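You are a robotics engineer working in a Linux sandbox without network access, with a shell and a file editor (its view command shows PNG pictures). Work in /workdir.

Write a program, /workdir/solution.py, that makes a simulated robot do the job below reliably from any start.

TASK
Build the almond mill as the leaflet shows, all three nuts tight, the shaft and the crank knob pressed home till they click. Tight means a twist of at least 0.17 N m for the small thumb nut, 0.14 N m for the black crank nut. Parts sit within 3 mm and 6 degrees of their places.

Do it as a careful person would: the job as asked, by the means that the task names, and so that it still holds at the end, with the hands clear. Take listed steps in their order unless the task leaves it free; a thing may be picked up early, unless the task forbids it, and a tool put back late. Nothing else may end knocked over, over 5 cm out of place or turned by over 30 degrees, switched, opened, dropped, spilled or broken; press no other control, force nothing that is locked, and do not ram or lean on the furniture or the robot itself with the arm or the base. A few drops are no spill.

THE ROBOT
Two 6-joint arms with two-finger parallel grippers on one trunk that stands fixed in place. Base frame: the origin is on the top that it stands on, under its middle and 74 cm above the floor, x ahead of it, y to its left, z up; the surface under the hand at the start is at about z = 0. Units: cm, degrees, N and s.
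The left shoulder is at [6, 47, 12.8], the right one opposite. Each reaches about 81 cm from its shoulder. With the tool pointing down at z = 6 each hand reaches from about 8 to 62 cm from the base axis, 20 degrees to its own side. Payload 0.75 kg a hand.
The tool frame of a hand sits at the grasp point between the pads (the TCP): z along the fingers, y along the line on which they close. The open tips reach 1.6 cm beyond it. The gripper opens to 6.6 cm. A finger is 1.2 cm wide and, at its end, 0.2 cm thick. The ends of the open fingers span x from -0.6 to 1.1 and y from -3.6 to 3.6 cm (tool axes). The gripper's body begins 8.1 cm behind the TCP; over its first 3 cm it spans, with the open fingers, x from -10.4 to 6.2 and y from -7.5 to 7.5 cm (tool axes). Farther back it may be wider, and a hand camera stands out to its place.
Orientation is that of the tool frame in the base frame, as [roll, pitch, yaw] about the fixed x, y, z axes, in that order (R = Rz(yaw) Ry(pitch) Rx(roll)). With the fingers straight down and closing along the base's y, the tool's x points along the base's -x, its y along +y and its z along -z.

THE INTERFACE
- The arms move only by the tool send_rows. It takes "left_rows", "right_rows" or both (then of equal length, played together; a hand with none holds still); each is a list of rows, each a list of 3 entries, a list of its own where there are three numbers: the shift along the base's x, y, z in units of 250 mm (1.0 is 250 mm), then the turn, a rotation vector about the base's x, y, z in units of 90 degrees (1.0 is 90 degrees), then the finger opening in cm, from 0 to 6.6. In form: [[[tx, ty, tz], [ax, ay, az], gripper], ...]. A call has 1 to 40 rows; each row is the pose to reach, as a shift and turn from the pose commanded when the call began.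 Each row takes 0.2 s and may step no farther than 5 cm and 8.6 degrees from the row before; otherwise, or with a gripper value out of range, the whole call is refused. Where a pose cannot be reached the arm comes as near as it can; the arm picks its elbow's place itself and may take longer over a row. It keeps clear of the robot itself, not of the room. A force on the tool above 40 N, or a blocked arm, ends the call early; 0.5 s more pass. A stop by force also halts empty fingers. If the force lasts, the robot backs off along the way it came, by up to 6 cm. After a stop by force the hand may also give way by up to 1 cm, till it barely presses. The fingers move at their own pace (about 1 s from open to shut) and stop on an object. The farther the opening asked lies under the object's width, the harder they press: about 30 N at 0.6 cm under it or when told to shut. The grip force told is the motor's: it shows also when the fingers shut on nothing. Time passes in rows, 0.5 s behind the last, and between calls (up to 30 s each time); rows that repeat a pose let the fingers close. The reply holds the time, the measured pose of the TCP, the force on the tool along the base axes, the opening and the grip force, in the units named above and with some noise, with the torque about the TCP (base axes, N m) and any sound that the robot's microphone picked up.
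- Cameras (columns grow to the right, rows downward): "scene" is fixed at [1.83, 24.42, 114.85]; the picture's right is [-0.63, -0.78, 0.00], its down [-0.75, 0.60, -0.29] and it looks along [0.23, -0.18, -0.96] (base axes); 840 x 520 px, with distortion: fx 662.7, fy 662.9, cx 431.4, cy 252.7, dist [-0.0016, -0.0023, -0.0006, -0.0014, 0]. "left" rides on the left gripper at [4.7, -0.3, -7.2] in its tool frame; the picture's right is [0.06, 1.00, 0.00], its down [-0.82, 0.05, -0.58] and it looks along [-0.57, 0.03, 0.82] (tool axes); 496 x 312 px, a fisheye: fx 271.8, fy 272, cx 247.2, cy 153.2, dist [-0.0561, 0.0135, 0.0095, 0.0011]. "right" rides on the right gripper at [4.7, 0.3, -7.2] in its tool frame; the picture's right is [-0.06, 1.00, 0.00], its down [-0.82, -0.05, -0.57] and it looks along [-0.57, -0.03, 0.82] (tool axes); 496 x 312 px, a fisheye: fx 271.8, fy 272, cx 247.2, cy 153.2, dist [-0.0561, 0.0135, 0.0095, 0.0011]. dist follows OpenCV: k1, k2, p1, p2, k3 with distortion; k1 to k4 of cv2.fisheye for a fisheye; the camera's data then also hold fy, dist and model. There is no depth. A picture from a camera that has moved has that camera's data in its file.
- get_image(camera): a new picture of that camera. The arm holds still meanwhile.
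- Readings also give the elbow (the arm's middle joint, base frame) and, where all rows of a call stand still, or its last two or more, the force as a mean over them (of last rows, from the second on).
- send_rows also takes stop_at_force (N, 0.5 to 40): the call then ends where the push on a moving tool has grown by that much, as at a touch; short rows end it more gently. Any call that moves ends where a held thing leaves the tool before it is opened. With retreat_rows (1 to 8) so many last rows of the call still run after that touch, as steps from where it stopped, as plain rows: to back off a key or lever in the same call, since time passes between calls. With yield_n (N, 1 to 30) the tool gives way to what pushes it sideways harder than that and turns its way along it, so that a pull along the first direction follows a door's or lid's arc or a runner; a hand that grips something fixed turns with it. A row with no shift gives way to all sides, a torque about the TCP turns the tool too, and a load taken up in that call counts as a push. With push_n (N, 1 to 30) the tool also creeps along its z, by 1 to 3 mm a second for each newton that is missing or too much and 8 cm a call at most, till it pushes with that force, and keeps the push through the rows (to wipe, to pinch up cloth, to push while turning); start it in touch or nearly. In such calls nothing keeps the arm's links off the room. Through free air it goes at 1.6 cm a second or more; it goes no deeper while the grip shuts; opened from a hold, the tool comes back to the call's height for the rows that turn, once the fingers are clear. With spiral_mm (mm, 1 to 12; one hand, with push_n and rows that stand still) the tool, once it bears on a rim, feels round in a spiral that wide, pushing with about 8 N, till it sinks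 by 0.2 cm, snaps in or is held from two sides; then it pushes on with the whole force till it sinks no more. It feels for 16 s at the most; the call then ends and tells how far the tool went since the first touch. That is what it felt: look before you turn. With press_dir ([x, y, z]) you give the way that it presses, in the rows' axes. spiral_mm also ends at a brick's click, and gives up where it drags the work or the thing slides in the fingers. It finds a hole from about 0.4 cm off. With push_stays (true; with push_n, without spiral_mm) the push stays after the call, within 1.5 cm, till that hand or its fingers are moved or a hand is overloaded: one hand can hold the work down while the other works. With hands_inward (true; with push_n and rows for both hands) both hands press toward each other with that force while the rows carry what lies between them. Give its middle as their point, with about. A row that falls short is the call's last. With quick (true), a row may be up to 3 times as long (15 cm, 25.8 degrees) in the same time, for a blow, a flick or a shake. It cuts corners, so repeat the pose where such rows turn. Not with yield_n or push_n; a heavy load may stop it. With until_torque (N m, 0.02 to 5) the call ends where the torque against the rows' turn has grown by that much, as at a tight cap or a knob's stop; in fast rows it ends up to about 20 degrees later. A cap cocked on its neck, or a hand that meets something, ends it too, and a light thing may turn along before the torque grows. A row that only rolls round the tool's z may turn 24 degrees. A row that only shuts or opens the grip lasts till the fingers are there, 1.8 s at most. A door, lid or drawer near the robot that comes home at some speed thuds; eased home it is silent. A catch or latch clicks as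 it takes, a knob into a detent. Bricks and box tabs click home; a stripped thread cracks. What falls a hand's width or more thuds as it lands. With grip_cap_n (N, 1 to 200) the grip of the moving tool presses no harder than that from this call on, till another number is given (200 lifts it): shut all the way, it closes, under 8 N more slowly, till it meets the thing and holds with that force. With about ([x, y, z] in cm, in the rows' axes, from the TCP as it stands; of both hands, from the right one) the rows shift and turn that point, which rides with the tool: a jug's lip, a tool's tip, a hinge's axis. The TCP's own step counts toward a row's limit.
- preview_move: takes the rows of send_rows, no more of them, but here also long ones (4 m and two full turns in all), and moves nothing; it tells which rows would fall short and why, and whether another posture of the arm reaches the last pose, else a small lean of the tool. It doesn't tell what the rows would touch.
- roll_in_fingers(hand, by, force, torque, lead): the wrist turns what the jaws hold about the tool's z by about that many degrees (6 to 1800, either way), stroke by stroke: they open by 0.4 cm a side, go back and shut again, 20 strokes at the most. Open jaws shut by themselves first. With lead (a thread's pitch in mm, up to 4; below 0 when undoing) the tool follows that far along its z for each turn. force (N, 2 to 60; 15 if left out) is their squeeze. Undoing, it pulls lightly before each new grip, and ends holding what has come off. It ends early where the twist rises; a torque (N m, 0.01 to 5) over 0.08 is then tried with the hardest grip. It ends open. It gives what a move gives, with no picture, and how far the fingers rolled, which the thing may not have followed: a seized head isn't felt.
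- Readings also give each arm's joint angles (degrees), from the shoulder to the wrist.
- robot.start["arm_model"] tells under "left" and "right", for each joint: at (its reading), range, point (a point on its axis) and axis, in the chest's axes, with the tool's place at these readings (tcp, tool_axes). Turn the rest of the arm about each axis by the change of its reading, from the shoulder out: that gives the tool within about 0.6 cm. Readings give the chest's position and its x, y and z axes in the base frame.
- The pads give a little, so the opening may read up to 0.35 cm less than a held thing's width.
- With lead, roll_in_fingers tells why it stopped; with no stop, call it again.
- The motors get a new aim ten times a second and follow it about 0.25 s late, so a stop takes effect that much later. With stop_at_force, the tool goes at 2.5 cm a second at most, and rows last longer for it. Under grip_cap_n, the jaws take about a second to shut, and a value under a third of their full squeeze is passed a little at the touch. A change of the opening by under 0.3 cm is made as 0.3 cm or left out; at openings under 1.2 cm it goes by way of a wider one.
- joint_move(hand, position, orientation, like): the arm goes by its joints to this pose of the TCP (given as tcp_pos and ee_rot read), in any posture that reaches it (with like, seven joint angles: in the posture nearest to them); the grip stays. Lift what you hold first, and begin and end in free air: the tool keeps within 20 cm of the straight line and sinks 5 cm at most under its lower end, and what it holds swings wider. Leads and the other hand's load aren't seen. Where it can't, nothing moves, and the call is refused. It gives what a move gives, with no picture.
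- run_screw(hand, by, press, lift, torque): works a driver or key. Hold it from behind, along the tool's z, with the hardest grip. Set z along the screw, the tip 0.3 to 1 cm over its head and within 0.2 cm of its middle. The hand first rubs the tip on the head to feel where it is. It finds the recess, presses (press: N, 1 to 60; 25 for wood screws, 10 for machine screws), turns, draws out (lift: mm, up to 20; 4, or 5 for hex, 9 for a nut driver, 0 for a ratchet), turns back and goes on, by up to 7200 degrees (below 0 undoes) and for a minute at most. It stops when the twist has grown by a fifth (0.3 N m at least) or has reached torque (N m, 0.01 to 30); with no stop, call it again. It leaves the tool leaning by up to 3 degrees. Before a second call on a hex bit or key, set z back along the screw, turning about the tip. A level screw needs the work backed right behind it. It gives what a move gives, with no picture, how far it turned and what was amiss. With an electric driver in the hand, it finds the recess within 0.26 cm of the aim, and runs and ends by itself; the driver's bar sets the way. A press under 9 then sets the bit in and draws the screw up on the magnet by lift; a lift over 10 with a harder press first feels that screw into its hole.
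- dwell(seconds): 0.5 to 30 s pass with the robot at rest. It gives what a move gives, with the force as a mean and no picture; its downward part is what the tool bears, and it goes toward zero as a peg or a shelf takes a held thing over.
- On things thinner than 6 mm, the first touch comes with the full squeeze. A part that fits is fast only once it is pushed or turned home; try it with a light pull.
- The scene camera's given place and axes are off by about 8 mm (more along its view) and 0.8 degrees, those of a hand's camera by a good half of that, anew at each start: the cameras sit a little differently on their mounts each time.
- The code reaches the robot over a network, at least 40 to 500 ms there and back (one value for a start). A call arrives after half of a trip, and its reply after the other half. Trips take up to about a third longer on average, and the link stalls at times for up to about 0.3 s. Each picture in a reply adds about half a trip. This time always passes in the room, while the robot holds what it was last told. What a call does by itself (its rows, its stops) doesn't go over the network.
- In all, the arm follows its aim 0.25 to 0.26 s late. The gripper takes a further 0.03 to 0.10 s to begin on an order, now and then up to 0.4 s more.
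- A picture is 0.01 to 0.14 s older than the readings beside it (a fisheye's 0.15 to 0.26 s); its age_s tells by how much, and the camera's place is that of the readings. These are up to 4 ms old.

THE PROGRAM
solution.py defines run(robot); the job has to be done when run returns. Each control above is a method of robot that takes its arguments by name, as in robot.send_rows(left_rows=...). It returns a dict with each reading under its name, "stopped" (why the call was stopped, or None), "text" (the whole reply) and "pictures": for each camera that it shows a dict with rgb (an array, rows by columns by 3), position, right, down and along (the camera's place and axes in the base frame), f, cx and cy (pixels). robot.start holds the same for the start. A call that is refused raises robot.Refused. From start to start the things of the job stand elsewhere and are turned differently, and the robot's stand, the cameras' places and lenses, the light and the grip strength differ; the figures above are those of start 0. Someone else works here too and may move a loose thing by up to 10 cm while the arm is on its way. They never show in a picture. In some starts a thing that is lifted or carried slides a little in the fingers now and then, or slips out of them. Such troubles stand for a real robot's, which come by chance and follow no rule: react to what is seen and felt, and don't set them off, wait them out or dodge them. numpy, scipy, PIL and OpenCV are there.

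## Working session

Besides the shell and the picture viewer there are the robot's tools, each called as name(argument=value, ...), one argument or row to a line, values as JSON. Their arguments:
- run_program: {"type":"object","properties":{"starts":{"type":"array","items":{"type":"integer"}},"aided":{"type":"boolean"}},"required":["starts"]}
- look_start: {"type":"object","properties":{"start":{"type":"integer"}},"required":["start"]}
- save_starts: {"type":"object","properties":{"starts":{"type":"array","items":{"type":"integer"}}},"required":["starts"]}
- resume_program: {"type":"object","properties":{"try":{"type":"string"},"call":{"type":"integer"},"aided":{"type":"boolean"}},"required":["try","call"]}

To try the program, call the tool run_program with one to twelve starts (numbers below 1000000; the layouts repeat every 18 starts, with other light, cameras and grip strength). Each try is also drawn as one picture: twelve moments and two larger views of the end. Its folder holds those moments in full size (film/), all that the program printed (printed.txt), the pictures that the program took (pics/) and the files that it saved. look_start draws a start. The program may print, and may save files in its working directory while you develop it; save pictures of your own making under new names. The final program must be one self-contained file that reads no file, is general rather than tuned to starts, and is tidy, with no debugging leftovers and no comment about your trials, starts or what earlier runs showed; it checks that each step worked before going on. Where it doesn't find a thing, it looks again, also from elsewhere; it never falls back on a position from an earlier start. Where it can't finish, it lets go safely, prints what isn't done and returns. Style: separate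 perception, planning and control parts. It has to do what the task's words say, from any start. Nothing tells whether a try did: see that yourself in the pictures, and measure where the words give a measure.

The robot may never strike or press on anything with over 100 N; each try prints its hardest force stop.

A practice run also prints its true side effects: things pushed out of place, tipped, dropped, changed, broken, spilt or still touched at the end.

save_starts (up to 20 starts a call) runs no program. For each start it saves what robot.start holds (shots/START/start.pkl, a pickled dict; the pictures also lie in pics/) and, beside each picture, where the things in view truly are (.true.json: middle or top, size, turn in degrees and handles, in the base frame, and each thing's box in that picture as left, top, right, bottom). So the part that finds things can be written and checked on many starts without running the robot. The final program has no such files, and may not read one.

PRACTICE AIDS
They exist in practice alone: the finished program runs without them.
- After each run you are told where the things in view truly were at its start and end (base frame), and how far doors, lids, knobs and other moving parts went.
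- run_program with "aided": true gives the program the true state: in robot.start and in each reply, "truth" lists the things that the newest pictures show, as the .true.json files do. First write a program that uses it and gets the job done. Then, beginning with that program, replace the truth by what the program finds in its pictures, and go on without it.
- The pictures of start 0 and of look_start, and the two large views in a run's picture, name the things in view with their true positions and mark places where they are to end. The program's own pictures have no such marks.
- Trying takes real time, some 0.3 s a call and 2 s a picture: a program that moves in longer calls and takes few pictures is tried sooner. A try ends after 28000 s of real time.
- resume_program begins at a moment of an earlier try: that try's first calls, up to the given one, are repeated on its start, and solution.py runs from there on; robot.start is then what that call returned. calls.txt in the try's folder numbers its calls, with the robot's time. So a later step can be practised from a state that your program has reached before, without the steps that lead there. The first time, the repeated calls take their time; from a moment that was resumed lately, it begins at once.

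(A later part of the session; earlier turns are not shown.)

```bash
cd /workdir/dev/src; head -c 17000 50_job.py
```

```text
# ======================================================================================
# THE JOB
# ======================================================================================

# Tool poses whose pictures cover the table and, between them, turn every joint.
SURVEY = {
    "left": [(33, 20, 30, 70, 20, 0), (16, 23, 29, 50, 40, 20), (16, 14, 21, 10, 10, -10),
             (23, 7, 26, 0, 40, -10), (38, 4, 23, -50, -10, 10), (42, 37, 25, 30, 20, -20),
             (26, 40, 28, 10, 20, -20), (32, 41, 26, -110, 30, -10), (39, 36, 29, -180, 40, -30),
             (34, 11, 30, 170, 30, 0)],
    "right": [(37, -11, 30, 170, 20, -10), (38, -22, 25, -180, 40, 20), (22, -23, 25, 90, 30, -10),
              (23, 3, 20, 40, -20, 0), (19, -26, 22, 0, 40, 10), (36, -23, 29, -30, 20, 20),
              (44, -19, 27, -50, 10, 20), (19, -12, 22, -90, 20, -30)]}
LARGE = [BASE, DECK, DRAWER, FULL_RACK, HOPPER]
SMALL = [FULL_HOLDER, PEG, THUMB_NUT, THUMB_NUT, CONE, RING, WORM, BRIDGE, BUSH, CRANK, SPACER,
         CRANK_NUT, KNOB]
LOOKALIKES = [{THUMB_NUT, BUSH}, {CONE, CRANK_NUT}]
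SURE = 0.5
# Where to try a part that does not go in at once, in cm: a spiral like a sunflower's.
SPOTS = np.array([np.sqrt(count) * turn_z(137.5 * count)[:3, 0] for count in range(9)])


class Scout:
    """Finds the things on the table, and finds them again when they are not where they were."""

    def __init__(self, hands, things):
        self.hands, self.things = hands, things
        self.screens = []

    def survey(self):
        arms = self.hands.arms
        self.things[:] = [Thing(MAST, shift())]
        self.things += [Thing(STAND, shift(*arm.kinematics.shoulder[:2])) for arm in arms.values()]
        views = {hand: [self.hands.travel(hand, station(*pose)).look() for pose in SURVEY[hand]]
                 for hand in HANDS}
        calibrator = Calibrator({hand: arm.calibration for hand, arm in arms.items()}, views)
        self.screens = find_leaflet(calibrator.feature_points())
        self.things += self.screens
        table = TableMap(calibrator.views, self.screens)
        found = recognise(table, LARGE, self.things)
        found += recognise(table, SMALL, self.things + found)
        calibrator.level(found)
        self.things += [Thing(kind, thing.pose @ place) for thing in found
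                        for kind, place in CONTENTS.get(thing.kind, [(thing.kind, shift())])]
        self.hands.planner.clutter = Clutter(calibrator.views, self.things)
        for hand, arm in arms.items(): log('cal', hand, arm.calibration.joints, arm.calibration.mount)  #D
        for thing in self.things: log('thing', thing.kind.name, show(thing.kind, thing.pose))  #D
        log('MISSING', [k.name for k in LARGE + SMALL if not any(t.kind is k for t in found)], len(found))  #D

    def look_at(self, points, distance):
        """A view of each point, all by the same hand but from different sides."""
        hands, views = HANDS, []
        for point in points:
            def sameness(tool):
                way = unit(apply(tool, self.hands.arms[FITTER].kinematics.camera) - point)
                return sum(2 * max(0, 0.8 - norm(way - unit(view.eye - point))) for view in views)

            hand, tool = self.hands.planner.vantage(hands, point, distance, sameness)
            if hand is not None:
                hands = [hand]
                views.append(self.hands.travel(hand, tool).look())
        return views

    def examine(self, guess):
        """Looks from near by at a part's middle and ends; gives a score and the thing as it lies."""
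        shape = guess.kind.shape
        sizes = shape.high - shape.low
        points = [apply(guess.pose, shape.middle + (share * sizes[0], 0, 0)) for share in (0, -0.35, 0.35)]
        self.things.append(guess)
        try:
            views = self.look_at(points, 3.5 + np.median(sizes))
        finally:
            self.things.remove(guess)
        return identify(views, guess, self.things) if views else (0, guess)

    def guesses(self, kind, x, y):
        """What may be a part of the kind, as seen from high above a place; the likeliest first."""
        views = self.look_at([(x, y, 0)] * 2, 22)
        if not views:
            return []
        table = TableMap(views, self.screens, ((x - 20, x + 20), (y - 20, y + 20)))
        known = [thing for thing in self.things if thing.kind is not RACK]
        found = [(score - 0.3 * self.hands.planner.clutter(thing.pose[None, :3, 3])[0], thing)
                 for attitude in attitudes(kind) for score, thing in sightings(table, attitude, 3, known)]
        log('GUESSES', kind.name, x, y, *['%.2f %s' % (s, t.middle[:2]) for s, t in sorted(found, key=first, reverse=True)[:4]], truth(kind, shift(x, y)))  #D
        return [thing for score, thing in sorted(found, key=first, reverse=True)[:4] if score > SURE]

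    def seek(self, kind, last=None, places=()):
        """Looks for a part where it last was, then round some places, then over the whole table."""
        sweep = [(x, y) for y in (42, 22, 0, -22) for x in (12, 32, 52)]
        if last:
            self.things.remove(last)
            sweep.sort(key=lambda place: norm(last.middle[:2] - place))
        rounds = (self.guesses(kind, *place) for place in [*places, *sweep])
        best, tried = (0, last), []
        try:
            for count, guesses in enumerate(itertools.chain([[last] if last else []], rounds)):
                for guess in guesses:
                    if best[0] < SURE and all(norm(guess.middle - point) > 1 for point in tried):
                        tried.append(guess.middle)
                        best = max(best, self.examine(guess), key=first)
                if best[0] > max(SURE - 0.05 * count, SURE - 0.12):
                    last = best[1]
                    return last
            raise GiveUp(f"the {kind.name} cannot be found")
        finally:
            self.things += [last] if last else []


class Handler:
    """Picks things up, watches them in the fingers, and puts them down."""

    def __init__(self, hands, things):
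        self.hands, self.planner, self.things = hands, hands.planner, things
        self.hold, self.origin, self.lost = None, None, {}

    def others(self, thing):
        return bodies_near(self.things, thing.pose, thing)

    def lose(self, thing, place):
        self.hold, self.lost[thing] = None, place[:2, 3]
        raise Setback(f"the {thing.kind.name} is not where it should be")

    def measure(self, views, thing, within, lift):
        """Finds a thing near its last place; the shaft is told best by the holder it stands in."""
        shape, inside = thing.kind.shape, np.eye(4)
        others = self.others(thing)
        if thing.kind is SHAFT and thing.pose[2, 3] < 1:
            shape, inside = FULL_HOLDER.shape, dict(CONTENTS[FULL_HOLDER])[SHAFT]
            others = [body for body in others if body[0] is not HOLDER.shape]
        fit = locate(views, shape, thing.pose @ inverse(inside), within,
                     5 * within * bool(thing.kind.period), others, lift=lift)
        log('SEEN', thing.kind.name, len(views), 'sup %.2f' % fit.support, fit.count, (fit.pose @ inside - thing.pose)[:3, 3], show(thing.kind, fit.pose @ inside), truth(thing.kind, fit.pose)); mark(views[-1], thing.kind, fit.pose @ inside)  #D
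        if fit.support < (SURE - 0.1 if flat_distance(fit.pose, thing.pose) > 0.3 else SURE / 2):
            self.lose(thing, thing.pose)
        thing.pose = fit.pose @ inside
        return fit

    def check_kind(self, views, thing, support):
        """Puts right two parts that were taken for each other from afar."""
        for rival in [other for other in self.things if not other.fitted
                      and {other.kind, thing.kind} in LOOKALIKES][:1]:
            fit = locate(views, rival.kind.shape, thing.pose, 0.3, 0, self.others(thing), lift=0.005)
            log('RIVAL', rival.kind.name, '%.2f' % fit.support)  #D
            if fit.support > support + 0.08:
                thing.kind, rival.kind = rival.kind, thing.kind
                raise Setback(f"the {thing.kind.name} was taken for the {rival.kind.name}")

    def reach(self, choice, pose, height=0.0):
        """Brings the open fingers round a thing, as the choice says."""
        tool = pose @ choice.stance
        arm = self.hands.travel(choice.hand, self.planner.overview(choice.hand, tool, [0]))
        arm.ordered_opening = choice.grip.opening
        rises = [rise for rise in (arm.tool[2, 3] - tool[2, 3] - 1, height + 2) if rise >= height + 2]
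        arm.follow([self.planner.within_reach(arm.hand, raised(tool, rise)) for rise in rises], pace=2)
        plunge = Plunge(arm, inverse(choice.stance), pose)
        plunge.approach(height, wary=True)
        return plunge

    def pick(self, thing, choice, rise=3.5):
        self.planner.failures.append(choice.tool)
        thing.pose = choice.tool @ inverse(choice.stance)
        arm = self.hands.travel(choice.hand, self.planner.overview(choice.hand, choice.tool))
        views = [arm.look()]
        self.measure(views, thing, 1.2, lift=0.003)
        plunge = self.reach(choice, thing.pose, 0.45)
        views.append(arm.look())
        self.check_kind(views, thing, self.measure(views, thing, 0.3, lift=0.3).support)
        plunge.goal = thing.pose
        plunge.grasp(choice.grip.width)
        arm.stay(1, touching=True)
        view = arm.look()
        fit = self.in_fingers(view, thing, choice.grip)
        log('GRIPPED', thing.kind.name, 'w', arm.opening, 'sup %.2f' % fit.support, fit.count, 'tilt %.1f' % tilt_of(fit.pose), 'moved', view.tool[:3, :3].T @ (fit.pose - thing.pose)[:3, 3], 'd', (inverse(view.tool) @ fit.pose - inverse(choice.stance))[:3, 3]); mark(view, thing.kind, fit.pose)  #D
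        if fit.support < SURE / 3 or not -0.45 < arm.opening - choice.grip.width < 0.3:
            self.lose(thing, thing.pose)
        self.planner.failures.pop()
        thing.pose = fit.pose
        if not thing.fitted:
            self.origin = copy(thing)
        self.hold = Hold(arm, thing, choice.grip, inverse(view.tool) @ fit.pose)
        Plunge(arm, self.hold.pose, thing.pose).go(rise)
        self.hold.regard_as(choice.into)

    def in_fingers(self, view, thing, grip):
        """Finds a thing that the shutting fingers may have pushed along the table."""
        pads, others = shift(*grip.point) @ turn_z(grip.yaw), self.others(thing)
        _, pushed = search([view], thing.kind.shape, [thing.pose], offsets_within(0.04, 0.4, 0.4), others)[0]
        near, far = (refine([view], thing.kind.shape, pose, (across, 1, 0.001, 0.05, 0.05, 3), others, pads, reach)
                     for pose, across, reach in ((thing.pose, 0.004, 6), (pushed, 0.05, 4)))
        return far if far.support > near.support + 0.15 else near

    def check_hold(self):
        """Looks at what the fingers hold, and allows for its having slid or swung."""
        hold = self.hold
        view, shape = hold.arm.look(), hold.thing.kind.shape
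        others = bodies_near(self.things, view.tool, hold.thing)
        down = -view.tool[2, :3]
        pads = shift(*PAD) @ turn_y(heading((down[2], down[0])))
        slides = np.outer(np.arange(-0.4, min(shape.height, 2.5), 0.04), down)
        swings = [pads @ turn_y(angle) @ inverse(pads) @ hold.pose for angle in range(-20, 21)]
        guesses = [hold.pose] + [search([view], shape, poses, offsets, others, carried=True)[0][1]
                                 for poses, offsets in (([hold.pose], slides), (swings, np.zeros((1, 3))))]
        fits = [refine([view], shape, guess, (0.002, 0.01, slide, 0.05, swing, 0.1), others,
                       inverse(guess) @ pads, carried=True)
                for guess, slide, swing in zip(guesses, (0.005, 0.1, 0.002), (0.03, 0.03, 2))]
        far = norm((fits[1].pose - hold.pose)[:3, 3]) > 0.3
        doubts = (0, 0.05 if far else 0.15, 0.07 if shape.radius > 3 else 0.15)
        fit = fits[np.argmax([fit.support - doubt for fit, doubt in zip(fits, doubts)])]
        log('HELD', hold.thing.kind.name, 'w', hold.arm.opening, 'sup', np.array([f.support for f in fits]), 'took', [f is fit for f in fits].index(True), 'same', (fits[0].pose - hold.pose)[:3, 3], 'slid %.2f' % (fits[1].pose - hold.pose)[2, 3], 'swung %.1f' % rotation_between(hold.pose, fits[2].pose)[1], show(hold.thing.kind, view.tool @ fit.pose), truth(hold.thing.kind, view.tool @ fit.pose)); mark(view, hold.thing.kind, view.tool @ fit.pose)  #D
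        if fit.support > SURE - 0.2:
            hold.pose = fit.pose

    def release(self, pose, rise=2.5):
        hold, self.hold = self.hold, None
        hold.thing.pose = pose
        hold.arm.play([hold.arm.angles], touching=True)
        hold.arm.set_opening(hold.grip.width + 0.9)
        if rise:
            Plunge(hold.arm, inverse(hold.arm.tool) @ pose, pose).go(rise)

    def set_down(self, spot):
        """Stands the held thing on the table, or in the rest that it was taken from."""
        hold = self.hold
        arm, thing = hold.arm, hold.thing
        _, tool = self.planner.best_turn(arm.hand, thing.kind, spot, inverse(hold.pose),
                                         hold.grip.width + 0.8, 2, [thing])
        spot, entry = tool @ hold.pose, thing.kind.rest
        self.hands.travel(arm.hand, raised(tool, entry + 2.5), hold)
        self.check_hold()
        plunge = Plunge(arm, hold.pose, spot, entry)
        plunge.approach(entry + 0.4)
        for aside in SPOTS[1:]:
            plunge.sink(-1, 1.5, 0.4)
            if plunge.height < 0.4 or not entry:
                break
            plunge.back_off(0.07 * aside)
        thing.fitted = False
        self.release(spot, 2 + thing.kind.shape.height / 2)

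    def let_go(self):
        """Puts back what is held, and takes the hands clear."""
        if self.hold and not self.hold.gone:
            with suppress(Setback):
                self.hold.regard_as(self.origin.kind)
                self.set_down(self.origin.pose)
        with suppress(Setback):
            if self.hold:
                self.lose(self.hold.thing, self.hold.arm.tool)
        for arm in [self.hands.arms[hand] for hand in self.hands.away]:
            with suppress(Setback):
                arm.set_opening(arm.opening + 1.2)
            with suppress(Setback):
                arm.move(self.planner.within_reach(arm.hand, raised(arm.tool, 4)))
                arm.anchor()


class Mill:
    """The parts that are put together, and where they stand."""

    def __init__(self, hands, things):
        self.hands, self.planner, self.things = hands, hands.planner, things
        self.parts = {}

    def seat(self, step):
        return self.parts[step.guide].pose @ step.seat

    def inspect(self, tool, hold=None):
        """Looks at the mill from above a tool pose, from two sides, and measures it anew."""
        poses = [self.planner.overview(FITTER, tool, [0]), self.planner.overview(FITTER, tool)]
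        views = [self.hands.travel(FITTER, pose, hold).look() for pose in poses]
        frame = self.parts.get(DECK, self.parts[BASE])
        others = bodies_near(self.things, frame.pose, frame)
        for within, turn in ((0.5, 2), (2, 10)):
            fit = locate(views, *frame.body, within, turn, others, lift=0.3, lean=0.1)
            log('TRACK', frame.kind.name, 'sup %.2f' % fit.support, fit.count, (fit.pose - frame.pose)[:3, 3], rotation_between(frame.pose, fit.pose), show(frame.kind, fit.pose), truth(frame.kind)); [mark(view, frame.kind, fit.pose) for view in views]  #D
            if fit.support > SURE:
                self.shift_by(fit.pose @ inverse(frame.pose))
                break
        return views

    def shift_by(self, motion):
        for thing in self.things:
            if thing.fitted:
                thing.pose = motion @ thing.pose

    def sight(self, step, views):
        """A step's seat, measured on its guide where that stands out from the frame."""
        guide = self.parts[step.guide]
        others = bodies_near(self.things, guide.pose, guide)
        if step.guide is CRANK:
            fit = locate(views, *guide.body, 0.1, 25, others, lift=0.05, lean=1)
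        elif step.guide is SHAFT:
            fit = refine(views, *guide.body, (0.01, 0.01, 0.01, 0, 0, 0), others, reach=3)
        else:
            return self.seat(step)
        log('MOUTH', 'sup %.2f' % fit.support, fit.count, (fit.pose - guide.pose)[:3, 3], rotation_between(guide.pose, fit.pose)); [mark(view, guide.kind, fit.pose) for view in views]  #D
        return (fit.pose if fit.support > SURE - 0.1 else guide.pose) @ step.seat

    def crank_turn(self, views):
        """By how many degrees the crank is turned from where the leaflet shows it."""
        goal, shape = self.seat(CRANK_STEP), CRANK_WITH_KNOB if KNOB in self.parts else CRANK.shape
        others = [thing.body for thing in self.things if thing.fitted and thing.kind not in (CRANK, KNOB)]
        turns = [goal @ turn_z(yaw) 
```

```bash
cd /workdir/dev/src; tail -c +17001 50_job.py; echo ------; cat ../harness.py; echo -----; cat ../x13.py
```

```text
@ turn_y(CRANK_DROOP) for yaw in np.arange(-100, 40, 1.5)]
        _, pose = search(views, shape, turns, offsets_within(0.06, 0.06, 0.06), others, doubt=60)[0]
        fit = refine(views, shape, pose, (0.03, 0.03, 0.05, 1, 1, 3), others)
        log('CRANK', 'sup %.2f' % fit.support, fit.count, 'astray %.1f' % yaw_of(inverse(goal) @ fit.pose), 'goal %.1f' % yaw_of(goal), truth(CRANK), truth(BASE)); [mark(view, CRANK, fit.pose) for view in views]  #D
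        if fit.support < SURE - 0.15:
            raise Setback("the crank is not seen on the shaft")
        return yaw_of(inverse(goal) @ fit.pose)


class Builder:
    """Takes the steps of the leaflet one by one, and checks each."""

    def __init__(self, robot):
        self.link, self.things, self.done = Link(robot), [], []
        self.hands = Hands(self.link, self.things)
        self.planner = self.hands.planner
        self.scout = Scout(self.hands, self.things)
        self.handler = Handler(self.hands, self.things)
        self.mill = Mill(self.hands, self.things)

    def build(self):
        self.persist(self.scout.survey)
        self.persist(self.study_base)
        self.persist(self.draw_near)
        with suppress(GiveUp):
            self.persist(self.make_room)
        self.go_on()

    def go_on(self):
        for step in LEAFLET[len(self.done):]:
            checkpoint(self)  #D
            self.take(step)
            self.done.append(step)

    def persist(self, action, *arguments):
        """Tries an action anew after each setback, a few times."""
        for _ in range(6):
            try:
                self.find_lost()
                return action(*arguments)
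            except Setback as setback:
                log('SETBACK', setback)  #D
                reason = str(setback)
                self.planner.nearest += isinstance(setback, FellShort)
                self.handler.let_go()
        raise GiveUp(reason)

    def find_lost(self):
        for thing, place in list(self.handler.lost.items()):
            self.scout.seek(thing.kind.standing, thing, [place])
            del self.handler.lost[thing]

    def take(self, step):
        heard = len(self.link.replies)
        thing = self.mill.parts[step.kind] = self.persist(self.place, step)
        if step.thrust and not self.link.clicked_since(heard):
            self.persist(self.press_home, thing, step)
        if step.pinch and not self.link.clicked_since(heard):
            self.persist(self.pinch_home, thing, step)
        if step.torque:
            self.persist(self.tighten, thing, step)
        if CRANK_NUT in self.mill.parts:
            self.persist(self.turn_crank_back)

    def loose(self, kind):
        things = [thing for thing in self.things if thing.kind.standing is kind and not thing.fitted]
        return things or [self.scout.seek(kind)]

    def study_base(self):
        """Measures the base from near, where its grooves tell its back from its front."""
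        base = self.mill.parts.get(BASE) or self.loose(BASE)[0]
        views = self.scout.look_at([apply(base.pose, (0, 0, 5))] * 2, 13)
        fits = [locate(views, BASE.shape, base.pose @ turn_z(yaw), 1.5, 12, self.handler.others(base), 0.1)
                for yaw in (0, 180)]
        fit = max(fits, key=lambda fit: fit.support)
        log('BASE', [round(f.support, 3) for f in fits], show(BASE, fit.pose), truth(BASE)); [mark(view, BASE, fit.pose) for view in views]  #D
        self.mill.parts.clear()
        if fit.support < SURE:
            self.handler.lose(base, base.pose)
        base.pose, base.fitted, self.mill.parts[BASE] = fit.pose, True, base

    def draw_near(self):
        """Slides the base a little toward the fitting arm, if a stud is at the end of its reach."""
        base = self.mill.parts[BASE]
        post, slide = self.planner.slide(base)
        if post is not None:
            choice = self.planner.transfer(FITTER, post, slide @ post.pose, 5)
            log('===== DRAW', slide[:3, 3], choice.cost)  #D
            arm = self.handler.reach(choice, choice.tool @ inverse(choice.stance)).arm
            arm.set_opening(0, grip_cap_n=200)
            arm.home_in(slide @ choice.tool, within=0.6, pace=0.4)
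            arm.play([arm.angles] * 2, touching=True)
            base.pose = shift(*(arm.tool - choice.tool)[:2, 3]) @ base.pose
            self.handler.let_go()
            self.study_base()

    def make_room(self):
        """Moves aside the parts that lie so near the base that the mill would come in the way."""
        for thing in self.planner.hemmed_in(self.mill.parts[BASE]):
            choice, spot = self.planner.staging(thing)
            log('===== ROOM', thing.kind.name, choice.hand, 'cost %.1f' % choice.cost, 'tilt', choice.tilt, 'spot', spot[:2, 3])  #D
            self.handler.pick(thing, choice)
            self.handler.set_down(spot)

    def place(self, step):
        """Brings a part to its seat, by way of places between if it has to be righted or passed on."""
        for _ in range(8):
            (choice, spot), thing = min(
                ((self.planner.delivery(thing, self.mill.seat(step), step.rise + 2.5), thing)
                 for thing in self.loose(step.kind)),
                key=lambda plan: plan[0][0].cost + 5 * (plan[1].kind is not step.kind))
            log('=====', step.kind.name, 'att %.0f>%.0f' % (tilt_of(thing.kind.lie), tilt_of((choice.into or thing.kind).lie)), choice.hand, 'cost %.1f' % choice.cost, 'tilt', choice.tilt, 'spot', spot is not None and spot[:2, 3])  #D
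            if not np.isfinite(choice.cost):
                raise GiveUp(f"the {step.kind.name} or its place is out of reach")
            if spot is None:
                return self.mount(thing, choice, step)
            fallen = thing.kind is not step.kind
            self.handler.pick(thing, choice)
            self.handler.set_down(spot)
            if fallen:
                self.scout.seek(step.kind, thing, [spot[:2, 3]])
        raise Setback(f"the {step.kind.name} could not be brought within reach")

    def mount(self, thing, choice, step):
        _, tool = self.planner.best_turn(FITTER, step.kind, self.mill.seat(step), choice.placing,
                                         choice.grip.width + 0.8, step.rise + 2.5, [thing])
        turn = inverse(self.mill.seat(step)) @ tool @ inverse(choice.placing)
        lookout = raised(tool, max(0, step.rise - 1.5))
        goal = self.mill.sight(step, self.mill.inspect(lookout)) @ turn
        self.handler.pick(thing, choice)
        for spots in (0.06 * SPOTS, -0.08 * SPOTS[1:], 0.12 * SPOTS):
            if self.insert(step, goal, spots):
                break
            goal = self.mill.sight(step, self.mill.inspect(lookout, self.handler.hold)) @ turn
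        else:
            raise Setback(f"the {step.kind.name} does not go in")
        if step.thrust:
            press(self.handler.hold.arm)
        thing.fitted = True
        self.handler.release(self.mill.seat(step), 0 if step.torque else 2.5)
        if step.drops_in:
            self.confirm(thing, step, choice, turn)
        return thing

    def insert(self, step, goal, spots):
        """Feels the held part into its place; tells whether it got there."""
        hold, large = self.handler.hold, step.kind.shape.radius > 3
        self.hands.travel(FITTER, raised(goal @ inverse(hold.pose), step.rise + 2.5), hold)
        self.handler.check_hold()
        plunge = Plunge(hold.arm, hold.pose, goal, step.entry)
        plunge.aside = spots[0]
        entry = step.entry
        if entry - step.stop < 0.3:
            entry = plunge.feel_rim()
        else:
            plunge.approach(entry + 0.35)
        seated = step.stop + entry - step.entry
        for spot in spots[1:]:
            entered = plunge.tap(entry, 0.3 if large else 0.45) or plunge.height < seated
            log('TAP', entered, 'h %.2f' % (plunge.height - step.entry), plunge.offset[:3], 'bear %.1f' % plunge.bearing)  #D
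            if not entered:
                plunge.back_off(spot)
            elif large and self.hangs(plunge) or not plunge.settle(seated, step.leeway):
                mark(hold.arm.look(), step.kind, hold.arm.tool @ hold.pose); log('STUCK', plunge.offset, truth(step.kind, goal))  #D
                break
            else:
                log('BOTTOM', plunge.offset)  #D
                return True
        plunge.go(step.rise + 1.5)
        return False

    def hangs(self, plunge):
        """Tells whether a part has caught by a corner, and swings on though it is shaken."""
        swing = 0.0
        for size in (1, 1.5):
            self.handler.check_hold()
            swing, before = norm(rotation_between(plunge.held, self.handler.hold.pose)), swing
            if swing < before + 1:
                return False
            log('CAUGHT', swing)  #D
            plunge.jiggle(size, 0.15)
            plunge.sink(plunge.height - 0.3, 2.5, 0.3)
        self.handler.check_hold()
        return norm(rotation_between(plunge.held, self.handler.hold.pose)) > 4

    def confirm(self, thing, step, choice, turn):
        """Looks whether a part sits as it should, and if not sets it right."""
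        for tries_left in (2, 1, 0):
            views = self.mill.inspect(self.mill.seat(step) @ turn @ choice.stance)
            goal = self.mill.seat(step) @ turn
            fit = locate(views, thing.kind.shape, goal, 0.5, 4 * bool(thing.kind.period),
                         self.handler.others(thing), lift=0.3, lean=1)
            miss = inverse(goal) @ fit.pose
            log('PLACED', thing.kind.name, 'sup %.2f' % fit.support, fit.count, miss[:3, 3], rotation_between(goal, fit.pose), show(thing.kind, goal), truth(thing.kind, fit.pose)); [mark(view, thing.kind, fit.pose) for view in views]  #D
            astray = norm(miss[:2, 3]) > step.leeway or miss[2, 3] > 0.4 or abs(yaw_of(miss)) > 3
            if fit.support < SURE or not astray or not tries_left:
                break
            self.handler.pick(thing, replace(choice, tool=fit.pose @ choice.stance), rise=0.8)
            hold = self.handler.hold
            Plunge(hold.arm, hold.pose, goal).settle(0.4, step.leeway)
            self.handler.release(self.mill.seat(step))

    def press_home(self, thing, step):
        """Bears on the top of a part that has not clicked, with the fingers holding it upright."""
        kind = replace(thing.kind, grips=(step.thrust,))
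        choice = self.planner.transfer(FITTER, Thing(kind, thing.pose), thing.pose, 3)
        views = self.mill.inspect(choice.tool)
        goal = self.mill.sight(step, views)
        if thing.kind is SHAFT:
            leans = [goal @ turn_z(way) @ turn_x(lean) for way in range(0, 360, 10) for lean in (0, 3, 6)]
            _, pose = search(views, kind.shape, leans, np.zeros((1, 3)), self.handler.others(thing))[0]
            log('LEAN', _, rotation_between(goal, pose), truth(SHAFT)); [mark(view, SHAFT, pose) for view in views]  #D
            goal, kind = goal @ turn_z(yaw_of(inverse(goal) @ pose)), replace(kind, period=180)
            choice = replace(choice, tilt=0)
        _, tool = self.planner.best_turn(FITTER, kind, goal, choice.stance, choice.grip.opening, 3)
        plunge = self.handler.reach(choice, tool @ inverse(choice.stance), 0.8)
        plunge.arm.set_opening(0, grip_cap_n=10)
        plunge.sink(-0.3, 6)
        clicked = press(plunge.arm, 34)
        log('PRESS', clicked, plunge.offset)  #D
        self.handler.let_go()
        if not clicked:
            raise Setback(f"the {thing.kind.name} does not click home")

    def pinch_home(self, thing, step):
        """Squeezes a part onto its guide from above and below, so that the mill takes no load."""
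        choice = self.planner.pinch(thing, step.pinch, self.mill.parts[step.guide])
        if not np.isfinite(choice.cost):
            raise GiveUp(f"no hand gets round the {thing.kind.name}")
        log('===== PINCH', choice.hand, choice.cost, choice.grip, self.planner.kinematics[choice.hand].solve(choice.tool))  #D
        arm = self.hands.travel(choice.hand, choice.tool @ shift(z=-STANDOFF))
        views, pose, others = [], thing.pose, self.handler.others(thing)
        for back, within in ((STANDOFF / 2, 1.2), (0, 0.3)):
            views.append(arm.look())
            _, pose = search(views, thing.kind.shape, [pose], offsets_within(0.08, *[within] * 3), others)[0]
            fit = refine(views, thing.kind.shape, pose, (0.3, 0.3, 0.3, 1, 1, 0), others)
            log('SIDE', 'sup %.2f' % fit.support, fit.count, (fit.pose - thing.pose)[:3, 3], rotation_between(thing.pose, fit.pose)); mark(views[-1], thing.kind, fit.pose)  #D
            if fit.support < SURE - 0.1:
                raise Setback(f"the {thing.kind.name} is not seen on the {step.guide.name}")
            pose = make_pose(fit.pose[:3, 3], pose[:3, :3])
            arm.home_in(pose @ choice.stance @ shift(z=-back), within=0.25)
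        clicked = squeeze(arm)
        arm.move(arm.tool @ shift(z=-STANDOFF), pace=0.8, touching=True)
        if not clicked:
            raise Setback(f"the {thing.kind.name} does not click home")

    def turn_crank_back(self):
        """Turns the crank to where the leaflet shows it, as its nut drags it round."""
        crank = self.mill.parts[CRANK]
        for _ in range(3):
            goal = self.mill.seat(CRANK_STEP)
            choice = self.planner.transfer(FITTER, Thing(FITTED_CRANK, goal), goal, 5)
            astray = self.mill.crank_turn(self.mill.inspect(choice.tool))
            if abs(astray) < 1.2:
                return
            goal = self.mill.seat(CRANK_STEP)
            crank.pose = goal @ turn_z(astray)
            arm = self.handler.reach(choice, crank.pose).arm
            arm.set_opening(0, grip_cap_n=20)
            arm.follow([goal @ turn_z(yaw) @ choice.stance for yaw in np.linspace(astray, 0, 12)],
                       pace=0.3, swing=3, rest=4, touching=True)
            arm.set_opening(choice.grip.opening)
            crank.pose = goal
            Plunge(arm, inverse(arm.tool) @ goal, goal).go(5)

    def tighten(self, thing, step):
        grip, arm = thing.kind.grips[0], self.hands.arms[FITTER]
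        if norm(apply(arm.tool, PAD) - apply(thing.pose, grip.point)) > 1.5:
            self.mill.inspect(thing.pose @ turn_z(yaw_of(inverse(thing.pose) @ arm.tool @ DOWN)) @ grip.tool(0))
            _, tool = self.planner.best_turn(FITTER, thing.kind, thing.pose, grip.tool(0), grip.opening, 1)
            self.handler.reach(Choice(0, FITTER, grip, 0, tool), tool @ inverse(grip.tool(0)), 0.3)
        tool = raised(thing.pose @ grip.tool(0), 0.2)
        if tilt_of(arm.tool @ DOWN) > 3:
            arm.move(thing.pose @ turn_z(yaw_of(inverse(thing.pose) @ arm.tool @ DOWN)) @ raised(grip.tool(0), 0.4))
        twists = self.planner.twist_range(FITTER, tool, grip.opening)
        tight = Spanner(arm, tool, grip.width, twists).screw(step.torque)
        log('SCREW', tight, twists)  #D
        if not tight:
            raise Setback(f"the {thing.kind.name} does not get tight")
        Plunge(arm, inverse(arm.tool) @ thing.pose, thing.pose).go(2.5)


def run(robot):
    builder = Builder(robot)
    try:
        resume(builder) or builder.build()
        log('END')  #D
    except GiveUp as reason:
        log('GIVEUP', reason)  #D
        left = ", ".join(step.kind.name for step in LEAFLET[len(builder.done):])
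        print(f"Stopped: {reason}. Not done: {left}.")
    for hand in HANDS:
        with suppress(Setback):
            builder.hands.rest(hand)
------

# ---- development harness ----
import pickle as _pk, time as _time, os as _os
np.set_printoptions(precision=2,suppress=True,linewidth=170)
_LOG=open('log.txt','w'); _N=[0]; TRUTH=[]
def log(*a): print('[%d]'%_N[0],*a,file=_LOG,flush=True)
_call=Link.call
def _c(self,control,**k):
    r=_call(self,control,**k); _N[0]+=1
    if r.get('truth'): TRUTH[:]=r['truth']
    with open('calls.pkl','ab') as f: _pk.dump((_N[0],control,k,{a:b for a,b in r.items() if a not in('pictures','truth','arm_model')},_ORD[:]),f)
    _ORD[:]=[]
    if control!='get_image':
        h=k.get('hand') or ('left' if 'left_rows' in k else 'right')
        extra=[l for l in r['text'].split('\n') if not l.startswith(('left_','right_','chest','time_s','left joints','right joints'))]
        log('   .',control[:4],h[0],len(k.get(h+'_rows',())),{a:b for a,b in k.items() if 'rows' not in a and a!='hand'} or '','t',r['time_s'],r[h+'_tcp_pos'],'F',r[h+'_wrist_force'],'Tz',r[h+'_ft_torque'][2],'w',r[h+'_gripper_width'],r[h+'_grip_force'],*extra)
    return r
Link.call=_c
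_ORD=[];_sd=Arm._send
def _s(self,orders,**k): _ORD[:]=[np.array(orders),self.bias,self.calibration.joints];return _sd(self,orders,**k)
Arm._send=_s
_vi=View.__init__
def _v(self,picture,calibration,*a):
    _vi(self,picture,calibration,*a); self.n=_N[0]
    _pk.dump((picture,calibration.joints,calibration.mount,calibration.kinematics and calibration.kinematics.sign,a,list(TRUTH)),open('v%d.pkl'%_N[0],'wb'))
View.__init__=_v
def truth(kind,near=None):
    c=[t for t in TRUTH if t['name']==kind.name]
    if not c: return None
    t=min(c,key=lambda t:norm(np.array(t['centre'])-near[:3,3]) if near is not None else 0)
    return t['centre'],t['yaw'],t['tilt']
def show(kind,pose): return '%s yaw %.1f tilt %.1f'%(apply(pose,(0,-.8,2.35) if kind is DRAWER else kind.shape.middle),yaw_of(pose),tilt_of(pose))
_li=Link.__init__
def _l(self,robot):
    _li(self,robot)
    if 'arm_model' not in self.readings: log('no arm model');self.readings['arm_model']=_pk.load(open('/workdir/shots/0/start.pkl','rb'))['arm_model']
    TRUTH[:]=robot.start.get('truth') or []
Link.__init__=_l
_KINDS={k.name:k for k in list(globals().values())[::-1] if isinstance(k,Kind)}
_KINDS.update({k.name+'#%d'%i:k for i,k in enumerate(FALLEN)})
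def mark(view,kind,pose):
    with open('marks.pkl','ab') as f: _pk.dump((view.n,kind.name,pose@kind.lie),f)
_ARM=('ordered_opening','lead','bias','order','anchored')
def checkpoint(b):
    d=dict(time=b.link.readings['time_s'],tcp=b.link.readings['left_tcp_pos'],n=_N[0],done=len(b.done),away=b.hands.away,clutter=b.planner.clutter.heights,model=b.link.readings['arm_model'],
      things=[(t.kind.name+('#%d'%FALLEN.index(t.kind) if t.kind in FALLEN else ''),t.pose,t.fitted,t in b.mill.parts.values(),t.kind.shape.low,t.kind.shape.high) for t in b.things],
      arms={h:([getattr(a,k) for k in _ARM],a.calibration.joints,a.calibration.mount) for h,a in b.hands.arms.items()})
    _pk.dump(d,open('state_%02d_%d.pkl'%(len(b.done),_N[0]),'wb'));log('CHECKPOINT',len(b.done),'cpu %.0f'%_time.process_time(),_time.strftime('%H:%M:%S'))
def resume(b):
    import glob
    r=b.link.readings
    if r['time_s']<1: return False
    ds=[_pk.load(open(f,'rb')) for f in glob.glob('/workdir/runs/*/state_*.pkl')]
    d=min(ds,key=lambda d:norm(np.array(d['tcp'])-r['left_tcp_pos'])+abs(d['time']-r['time_s'])/50);_N[0]=d['n']
    log('RESUME',d['done'],d['time'],r['time_s'],d['tcp'],r['left_tcp_pos'])
    b.done[:]=LEAFLET[:d['done']];b.hands.away=d['away'];c=b.planner.clutter=Clutter.__new__(Clutter);c.heights=d['clutter']
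    for n,p,f,m,lo,hi in d['things']:
        t=Thing(_KINDS.get(n) or Kind(n,SILVER,Shape(block(lo[0],hi[0],lo[1],hi[1],lo[2],hi[2]))),p,f);b.things.append(t)
        if m: b.mill.parts[t.kind]=t
        if n=='leaflet': b.scout.screens=[t]
    for h,(v,j,m) in d['arms'].items():
        a=b.hands.arms[h];a.calibration.joints,a.calibration.mount=j,m
        for k,x in zip(_ARM,v): setattr(a,k,x)
    b.go_on();return True
_START=int(_os.getcwd().split('start')[1].split('_')[0])
-----

_rng=np.random.default_rng(_START);_DROP=[]
_pick=Handler.pick
def _p(self,t,c,rise=3.5):
    _pick(self,t,c,rise)
    if not _DROP: return
    wild=_DROP.pop();arm=self.hold.arm;P=self.planner
    h=_rng.uniform(2,4) if wild else _rng.uniform(0,11)
    way=[P.within_reach(arm.hand,raised(arm.tool,h))]
    if wild:
        o=[way[0]@shift(*PAD)@turn_z(_rng.uniform(0,360))@turn_y(_rng.uniform(45,60))@shift(*-PAD) for _ in range(30)]
        o=[x@turn_z(-yaw_of(inverse(way[0])@x)) for x in o]
        way.append(P.within_reach(arm.hand,min(o,key=lambda x:max(.5,P.tool_cost(arm.hand,x,3,3,[t])))))
    arm.follow(way,pace=3);arm.ordered_opening=min(6.6,c.grip.width+.5);log('DROP',t.kind.name,wild,h)
    with suppress(Setback): arm.follow([P.within_reach(arm.hand,shift(*_rng.uniform(-2,2,2),5)@arm.tool)],pace=3,rest=4)
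    with suppress(Setback): arm.set_opening(0)
    raise Setback('dropped')
Handler.pick=_p
def right(b,kind):
    for _ in range(6):
        T=[t for t in b.loose(kind) if t.kind is not kind]
        if not T: return
        t=T[0];choice,spot=b.planner.delivery(t,None,0)
        log('=====',kind.name,'att %.0f>%.0f' % (tilt_of(t.kind.lie), tilt_of((choice.into or t.kind).lie)), choice.hand, 'cost %.1f' % choice.cost, 'tilt', choice.tilt, 'spot', spot is not None and spot[:2, 3])
        if not np.isfinite(choice.cost): raise GiveUp('reach')
        b.handler.pick(t,choice);b.handler.set_down(spot);b.scout.seek(kind,t,[spot[:2,3]])
def upset(b,kind):
    t=b.loose(kind)[0];A=[a for a in attitudes(kind)[1:] if tilt_of(a.lie)<100 and kind is not CRANK] or [attitudes(CONE)[1].righted]*(kind is CONE)
    if A:
        _,c,spot=min(b.planner.stagings(Thing(replace(kind,righted=kind),t.pose) if 0 else t,A[_rng.integers(len(A))]),key=first)
        into=A[_rng.integers(len(A))];t.kind=replace(kind,righted=kind);_,c,spot=min(b.planner.stagings(t,into),key=first);t.kind=kind
        if c.cost<7:
            log('UPSET',kind.name,tilt_of(into.lie));b.handler.pick(t,c);arm=b.hands.travel(c.hand,raised(spot@c.placing,3),b.handler.hold)
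            arm.move(raised(spot@c.placing,_rng.uniform(.7,3)));b.handler.release(spot,0);b.handler.lose(t,spot)
    c=min((b.planner.transfer(h,t,t.pose,4) for h in HANDS),key=lambda c:c.cost);_DROP.append(1);b.handler.pick(t,c)
def run(robot):
    b=Builder(robot);b.persist(b.scout.survey);b.persist(b.study_base);checkpoint(b)
    if _START%2:
        for st in LEAFLET[:3]+LEAFLET[4:5]+LEAFLET[7:8]:
            _DROP[:]=[0]*(st.kind is not DECK);checkpoint(b)
            try: b.take(st)
            except GiveUp as e: log('GIVEUP',e)
        return
    kinds=[THUMB_NUT,CONE,RING,WORM,HOPPER,BRIDGE,BUSH,CRANK,SPACER,CRANK_NUT,KNOB]
    for i in _rng.permutation(11)[:8]:
        try: upset(b,kinds[i])
        except Setback as e: log('SETBACK',e);b.handler.let_go()
        _DROP[:]=[];checkpoint(b)
        try: b.persist(right,b,kinds[i])
        except GiveUp as e: log('GIVEUP',e);b.handler.lost.clear()
```

```bash
cd /workdir/dev; cat lg.sh rl.sh; ./lg.sh 036_61 '.' 130 160 200
```

```text
#!/bin/bash
# lg.sh run_start pattern [from to] [width]
awk -F'[][]' -v a=${3:-0} -v b=${4:-99999} '$2>=a && $2<=b' /workdir/runs/${1%_*}_start${1#*_}/log.txt | grep -aE "$2" | sed -E 's/  +/ /g; s/\[ /[/g; s/ \]/]/g; s/([^0-9])0\./\1./g' | cut -c1-${5:-170}
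#!/bin/bash
./lg.sh $1 "${4:-^\[[0-9]+\] (=====|IDENT|SETB|GIVEUP|UPSET|GUESS)}" ${2:-0} ${3:-99999} 250 | sed -E 's/(small thumb|black crank|copper|brass|side|mill|feed|black|crank) (nut|hopper|spacer|bush|panel|shaft|crank|worm|bridge|knob)/\2/; s/ is not where it should be/ lost/; s/ yaw [-0-9.]+//; s/([0-9]\.[0-9])[0-9]+( |\])/\1\2/g; s/, [-0-9.]+, ([0-9]+)\)$/ \1)/; s/=====/=/; s/, /,/g' | grep -v 'SETBACK dropped'
[130] TRACK mill base sup .73 1319 [.02 .01 -.02] [-.01 .07 .08] [39.07 8.32 4.71] yaw -102.2 tilt .5 ([39.1, 8.2, 4.5], -102.0, 0)
[130] PLACED side panel sup .92 285 [-.16 -. -.05] [-.18 -.53 .1] [44.25 7.2 4.21] yaw 77.8 tilt .5 ([44.2, 7.0, 4.1], 78.0, 0)
[130] CHECKPOINT 0 cpu 68 11:53:25
[130] ===== side panel att 90>90 left cost 4.1 tilt 45 spot [24. 20.]
[131] . send l 16 t 306.7 [41.1, 23.02, 6.97] F [1.2, -.6, 3.1] Tz -.06 w 6.58 .0
[132] SEEN side panel 1 sup .67 127 [-.08 -.01 -.] [40.84 26.73 1.79] yaw 86.2 tilt 3.1 ([40.9, 26.6, 1.8], -94.0, 90)
[133] . send l 18 t 311.4 [39.82, 26.22, 5.15] F [-.2, -2.1, 2.7] Tz -.08 w 6.58 .1
[134] . send l 1 t 312.2 [39.98, 26.66, 5.01] F [1.6, -3.6, 1.3] Tz .15 w 6.58 .0
[135] . send l 3 t 313.5 [39.86, 26.59, 4.02] F [-.1, -.4, 5.0] Tz -.12 w 6.55 .1
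[135] go 1.35 lag .09 bear 2.1 miss [-.05 .01 .01] err [. . . .]
[136] . send l 3 t 314.7 [39.89, 26.41, 3.53] F [1.1, -1.5, 3.6] Tz -.05 w 6.55 .0
[136] go .90 lag .04 bear 1.1 miss [-.25 -.01 -.16] err [. . . .]
[137] . send l 3 t 316.0 [39.83, 26.62, 3.18] F [.5, -.3, 2.3] Tz -.05 w 6.55 .1
[137] go .45 lag .15 bear -.8 miss [-.03 .06 .11] err [-.14 -.01 -.09 .02]
[138] SEEN side panel 2 sup .78 163 [.08 .02 -.12] [40.92 26.74 1.67] yaw 86.3 tilt 3.1 ([40.9, 26.6, 1.8], -94.0, 90)
[139] . send l 3 t 317.7 [39.9, 26.78, 2.61] F [-3.1, 2.5, 4.1] Tz -.11 w 6.54 .0
[139] go .00 lag .17 bear .0 miss [.12 .08 .08] err [-.15 .02 -.05 .08]
[140] . send l 2 {'grip_cap_n': 200} t 319.2 [39.98, 26.73, 2.57] F [-2.4, 2.0, 2.9] Tz -.05 w 4.85 30.9
[141] . send l 1 t 320.0 [39.98, 26.73, 2.57] F [-2.7, 1.9, 3.1] Tz -.04 w 4.85 30.2
[142] GRIPPED side panel w 4.85 sup .67 105 tilt 3.1 moved [-.15 .01 .16] d [-.03 .01 .2]
[143] . send l 5 t 322.0 [39.86, 26.63, 5.85] F [2.2, -1.9, -4.5] Tz .14 w 4.85 31.0
[143] go 3.50 lag -.19 bear -6.9 miss [-.06 -.01 .22] err [. . . .]
[144] . send l 6 t 323.9 [40.04, 26.42, 13.35] F [-.3, 1.5, -5.0] Tz .09 w 4.85 31.0
[144] DROP side panel 0 7.800703201947237
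[145] . send l 9 t 326.4 [39.87, 28.39, 18.19] F [-.5, -.4, -5.3] Tz .03 w 5.45 .1 heard: thud
[146] . send l 2 t 328.0 [39.92, 28.5, 18.4] F [-.8, .6, -3.5] Tz .05 w .0 17.2
[146] SETBACK dropped
[147] . send l 2 t 329.3 [39.94, 28.52, 18.42] F [-.4, -.1, -4.6] Tz -.02 w 1.2 .0
[148] . send l 7 t 331.3 [40.04, 28.41, 22.43] F [-1.1, .5, -5.3] Tz .02 w 1.2 .0
[149] . join l 0 {'position': [40.01711726889092, 28.548922492800667, 23.900372939456446], 'orientation': [178.48312159424802, 40.02037065025595, -94.12676827198369], 'like': [42.9, 21.9, .0, 69.9, -3
[150] . send l 22 t 337.4 [41.54, 26.46, 14.76] F [.9, -1.3, 3.8] Tz .07 w 6.58 .2
[152] . send l 23 t 343.0 [40.5, 23.19, 14.41] F [1.2, -.5, 3.2] Tz -.06 w 6.58 .0
[154] . send l 36 t 351.2 [41.67, 30.1, 14.71] F [2.8, -1.8, 2.7] Tz .06 w 6.58 .0
[155] IDENT side panel 3 0:.71 90:.32 90:.73 [37.16 29.68 1.24] yaw 57.6 tilt 66.5 ([37.1, 29.5, 1.3], -122.0, 67)
[155] ===== side panel att 90>90 left cost 9.2 tilt -40 spot [24. 20.]
[156] . send l 24 t 380.7 [40.9, 31.07, 8.54] F [2.3, -1.0, 3.6] Tz -.06 w 6.58 .2
[157] SEEN side panel 1 sup .25 205 [.33 -.56 -.] [41.27 26.16 1.78] yaw -87.9 tilt 1.5 ([45.0, 26.5, 2.9], -90.0, 14)
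[157] SETBACK the side panel is not where it should be
[158] . send l 2 t 382.1 [40.89, 31.08, 8.52] F [.4, -1.0, 2.7] Tz -.01 w 6.58 .0
[159] . send l 7 t 384.1 [40.68, 31.2, 12.41] F [-1.2, -.2, -6.3] Tz .03 w 6.58 .0
[160] . join l 0 {'position': [41.137721653336705, 31.125363701073077, 13.792823311910535], 'orientation': [-136.44653706375055, -8.859018213795709, -171.32496585691624], 'like': [3.2, 7.0, .0, 113.2,
```

```bash
cd /workdir/dev; ./rl.sh 036_61 | cut -c1-190 | head -70
```

```text
[45] = panel att 0>0 left cost 2.9 tilt -7 spot False
[74] IDENT panel 3 0:.30 90:.39 90:.72 [40.9 26.7 1.7] tilt 91.5 ([40.9,26.6,1.8] 90)
[74] = panel att 0>0 left cost 2.8 tilt -7 spot False
[80] SETBACK the panel lost
[89] IDENT panel 3 0:.65 90:.30 90:.65 [40.9 26.7 1.7] tilt 86.9 ([40.9,26.6,1.8] 90)
[89] = panel att 0>0 left cost 2.8 tilt -7 spot False
[130] = panel att 90>90 left cost 4.1 tilt 45 spot [24. 20.]
[155] IDENT panel 3 0:.71 90:.32 90:.73 [37.1 29.6 1.2] tilt 66.5 ([37.1,29.5,1.3] 67)
[155] = panel att 90>90 left cost 9.2 tilt -40 spot [24. 20.]
[157] SETBACK the panel lost
[166] IDENT panel 3 0:.60 90:.21 90:.70 [37.1 29.6 1.2] tilt 66.3 ([37.1,29.5,1.3] 67)
[166] = panel att 90>90 left cost 10.4 tilt -40 spot [24. 20.]
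[173] SETBACK something is in the hand's way
[176] = panel att 90>90 left cost 11.1 tilt 40 spot [24. 20.]
[184] SETBACK something is in the hand's way
[187] = panel att 90>90 left cost 11.7 tilt -40 spot [24. 20.]
[202] SETBACK the panel lost
[211] IDENT panel 3 0:.73 90:.27 90:.59 [37.2 29.6 1.3] tilt 65.4 ([37.1,29.5,1.3] 67)
[211] = panel att 90>90 left cost 12.3 tilt 45 spot [24. 20.]
[225] SETBACK the panel lost
[228] GIVEUP the panel lost
[234] IDENT panel 3 0:.71 90:.24 90:.67 [37.2 29.6 1.3] tilt 65.5 ([37.1,29.5,1.3] 67)
[234] = panel att 0>0 left cost 221.5 tilt 50 spot [22. 18.]
[237] SETBACK the left arm was stopped: stopped in row 19 (left hand): the force on the tool passed its limit at 42 N (the readings are from after the stop); the commanded pose is now the me
[240] = panel att 0>0 left cost 222.5 tilt 50 spot [22. 18.]
[243] SETBACK the left arm was stopped: stopped in row 18 (left hand): the force on the tool passed its limit at 44 N (the readings are from after the stop); the commanded pose is now the me
[246] = panel att 0>0 left cost 226.6 tilt 50 spot [22. 18.]
[249] SETBACK the left arm was stopped: stopped in row 18 (left hand): the force on the tool passed its limit at 41 N (the readings are from after the stop); the commanded pose is now the me
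[252] = panel att 0>0 left cost 223.9 tilt 50 spot [22. 18.]
[255] SETBACK the left arm was stopped: stopped in row 19 (left hand): the force on the tool passed its limit at 42 N (the readings are from after the stop); the commanded pose is now the me
[258] = panel att 0>0 left cost 229.1 tilt 50 spot [22. 18.]
[261] SETBACK the left arm was stopped: stopped in row 19 (left hand): the force on the tool passed its limit at 40 N (the readings are from after the stop); the commanded pose is now the me
[264] = panel att 0>0 left cost 153.7 tilt 45 spot [22. 18.]
[269] SETBACK the left arm was stopped: stopped in row 4 (left hand): the arm was blocked (hand on something outside); the commanded pose is now the measured one
[272] GIVEUP the left arm was stopped: stopped in row 4 (left hand): the arm was blocked (hand on something outside); the commanded pose is now the measured one
[272] = green deck plate att 0>0 left cost .5 tilt 0 spot False
[289] SETBACK the left arm was stopped: stopped in row 5 (left hand): the held thing left the tool; the commanded pose is now the measured one
[298] IDENT green deck plate 3 0:.74 [33.0 48.6 1.0] tilt .4 ([32.9,48.5,1.1] 0)
[298] = green deck plate att 0>0 left cost .5 tilt 0 spot False
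[334] = shaft att 0>0 left cost 5.8 tilt 25 spot False
[364] IDENT shaft 3 0:.19 90:.25 [48.9 -2.1 .39] tilt 90.0 ([44.9,-3.9,.4] 90)
[369] GUESSES shaft 44.3 1.5 .76 [44.5 -3.8] .51 [38.4 17.5] .47 [24.4 -6.4] .44 [31.6 -5.6] ([44.9,-3.9,.4] 90)
[376] IDENT shaft 3 0:.18 90:.57 [44.9 -3.7 .47] tilt 89.8 ([44.9,-3.9,.4] 90)
[376] = shaft att 90>90 right cost 19.1 tilt 15 spot [16. 6.]
[381] SETBACK something is in the hand's way
[384] = shaft att 90>90 None cost inf tilt 0 spot False
[384] GIVEUP the shaft or its place is out of reach
```

```bash
cd /workdir/runs; for d in 0*_start*; do if [ -f $d/log.txt ]; then awk -v d=$d '/GRIPPED/{g=$3" "$4" "$5; n++} /DROP/{g="forced"} /SETBACK.*held thing left/{ if (g!="forced") printf "%s %s grip#%d %s; ", d, $1, n, g; any=1} END{ if (n>10 && !any) printf "%s none(%d); ", d, n}' $d/log.txt; fi; done; echo
```

```text
026_start1 [388] grip#6 small thumb nut; 026_start2 [305] grip#5 green deck plate; 026_start38 none(13); 028_start19 [261] grip#6 small thumb nut; 028_start21 none(22); 028_start22 none(19); 028_start24 none(20); 028_start25 [509] grip#9 small thumb nut; 030_start18 [1222] grip#24 black crank nut; 030_start23 none(28); 030_start26 none(33); 030_start27 none(28); 030_start28 none(28); 030_start29 [1382] grip#25 black crank nut; 030_start29 [1401] grip#25 black crank nut; 030_start29 [1441] grip#25 black crank nut; 030_start29 [1460] grip#25 black crank nut; 030_start29 [1479] grip#25 black crank nut; 030_start30 [875] grip#15 copper hopper w; 030_start30 [958] grip#18 black bridge w; 030_start30 [1214] grip#26 black crank nut; 030_start31 none(30); 030_start32 [454] grip#6 small thumb nut; 030_start32 [493] grip#6 small thumb nut; 030_start33 none(30); 030_start34 [1016] grip#18 brass bush w; 030_start34 [1250] grip#24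 black crank nut; 030_start35 [199] grip#5 meal drawer w; 034_start39 none(26); 034_start42 none(28); 034_start43 none(26); 034_start44 none(26); 034_start48 none(24); 034_start50 [250] grip#5 green deck plate; 034_start50 [925] grip#16 brass bush w; 034_start51 [452] grip#8 small thumb nut; 034_start51 [1655] grip#9 small thumb nut; 034_start52 [939] grip#17 copper hopper w; 035_start54 [59] grip#1 copper spacer w; 035_start55 none(15); 035_start56 none(15); 035_start57 none(15); 035_start58 none(17); 035_start59 [163] grip#5 small thumb nut; 035_start59 [327] grip#12 black crank nut; 035_start63 none(16); 035_start64 none(16); 036_start60 none(18); 036_start61 [289] grip#6 green deck plate; 036_start62 none(12); 036_start65 none(12); 036_start66 none(14); 036_start68 none(17); 036_start69 none(12); 
```

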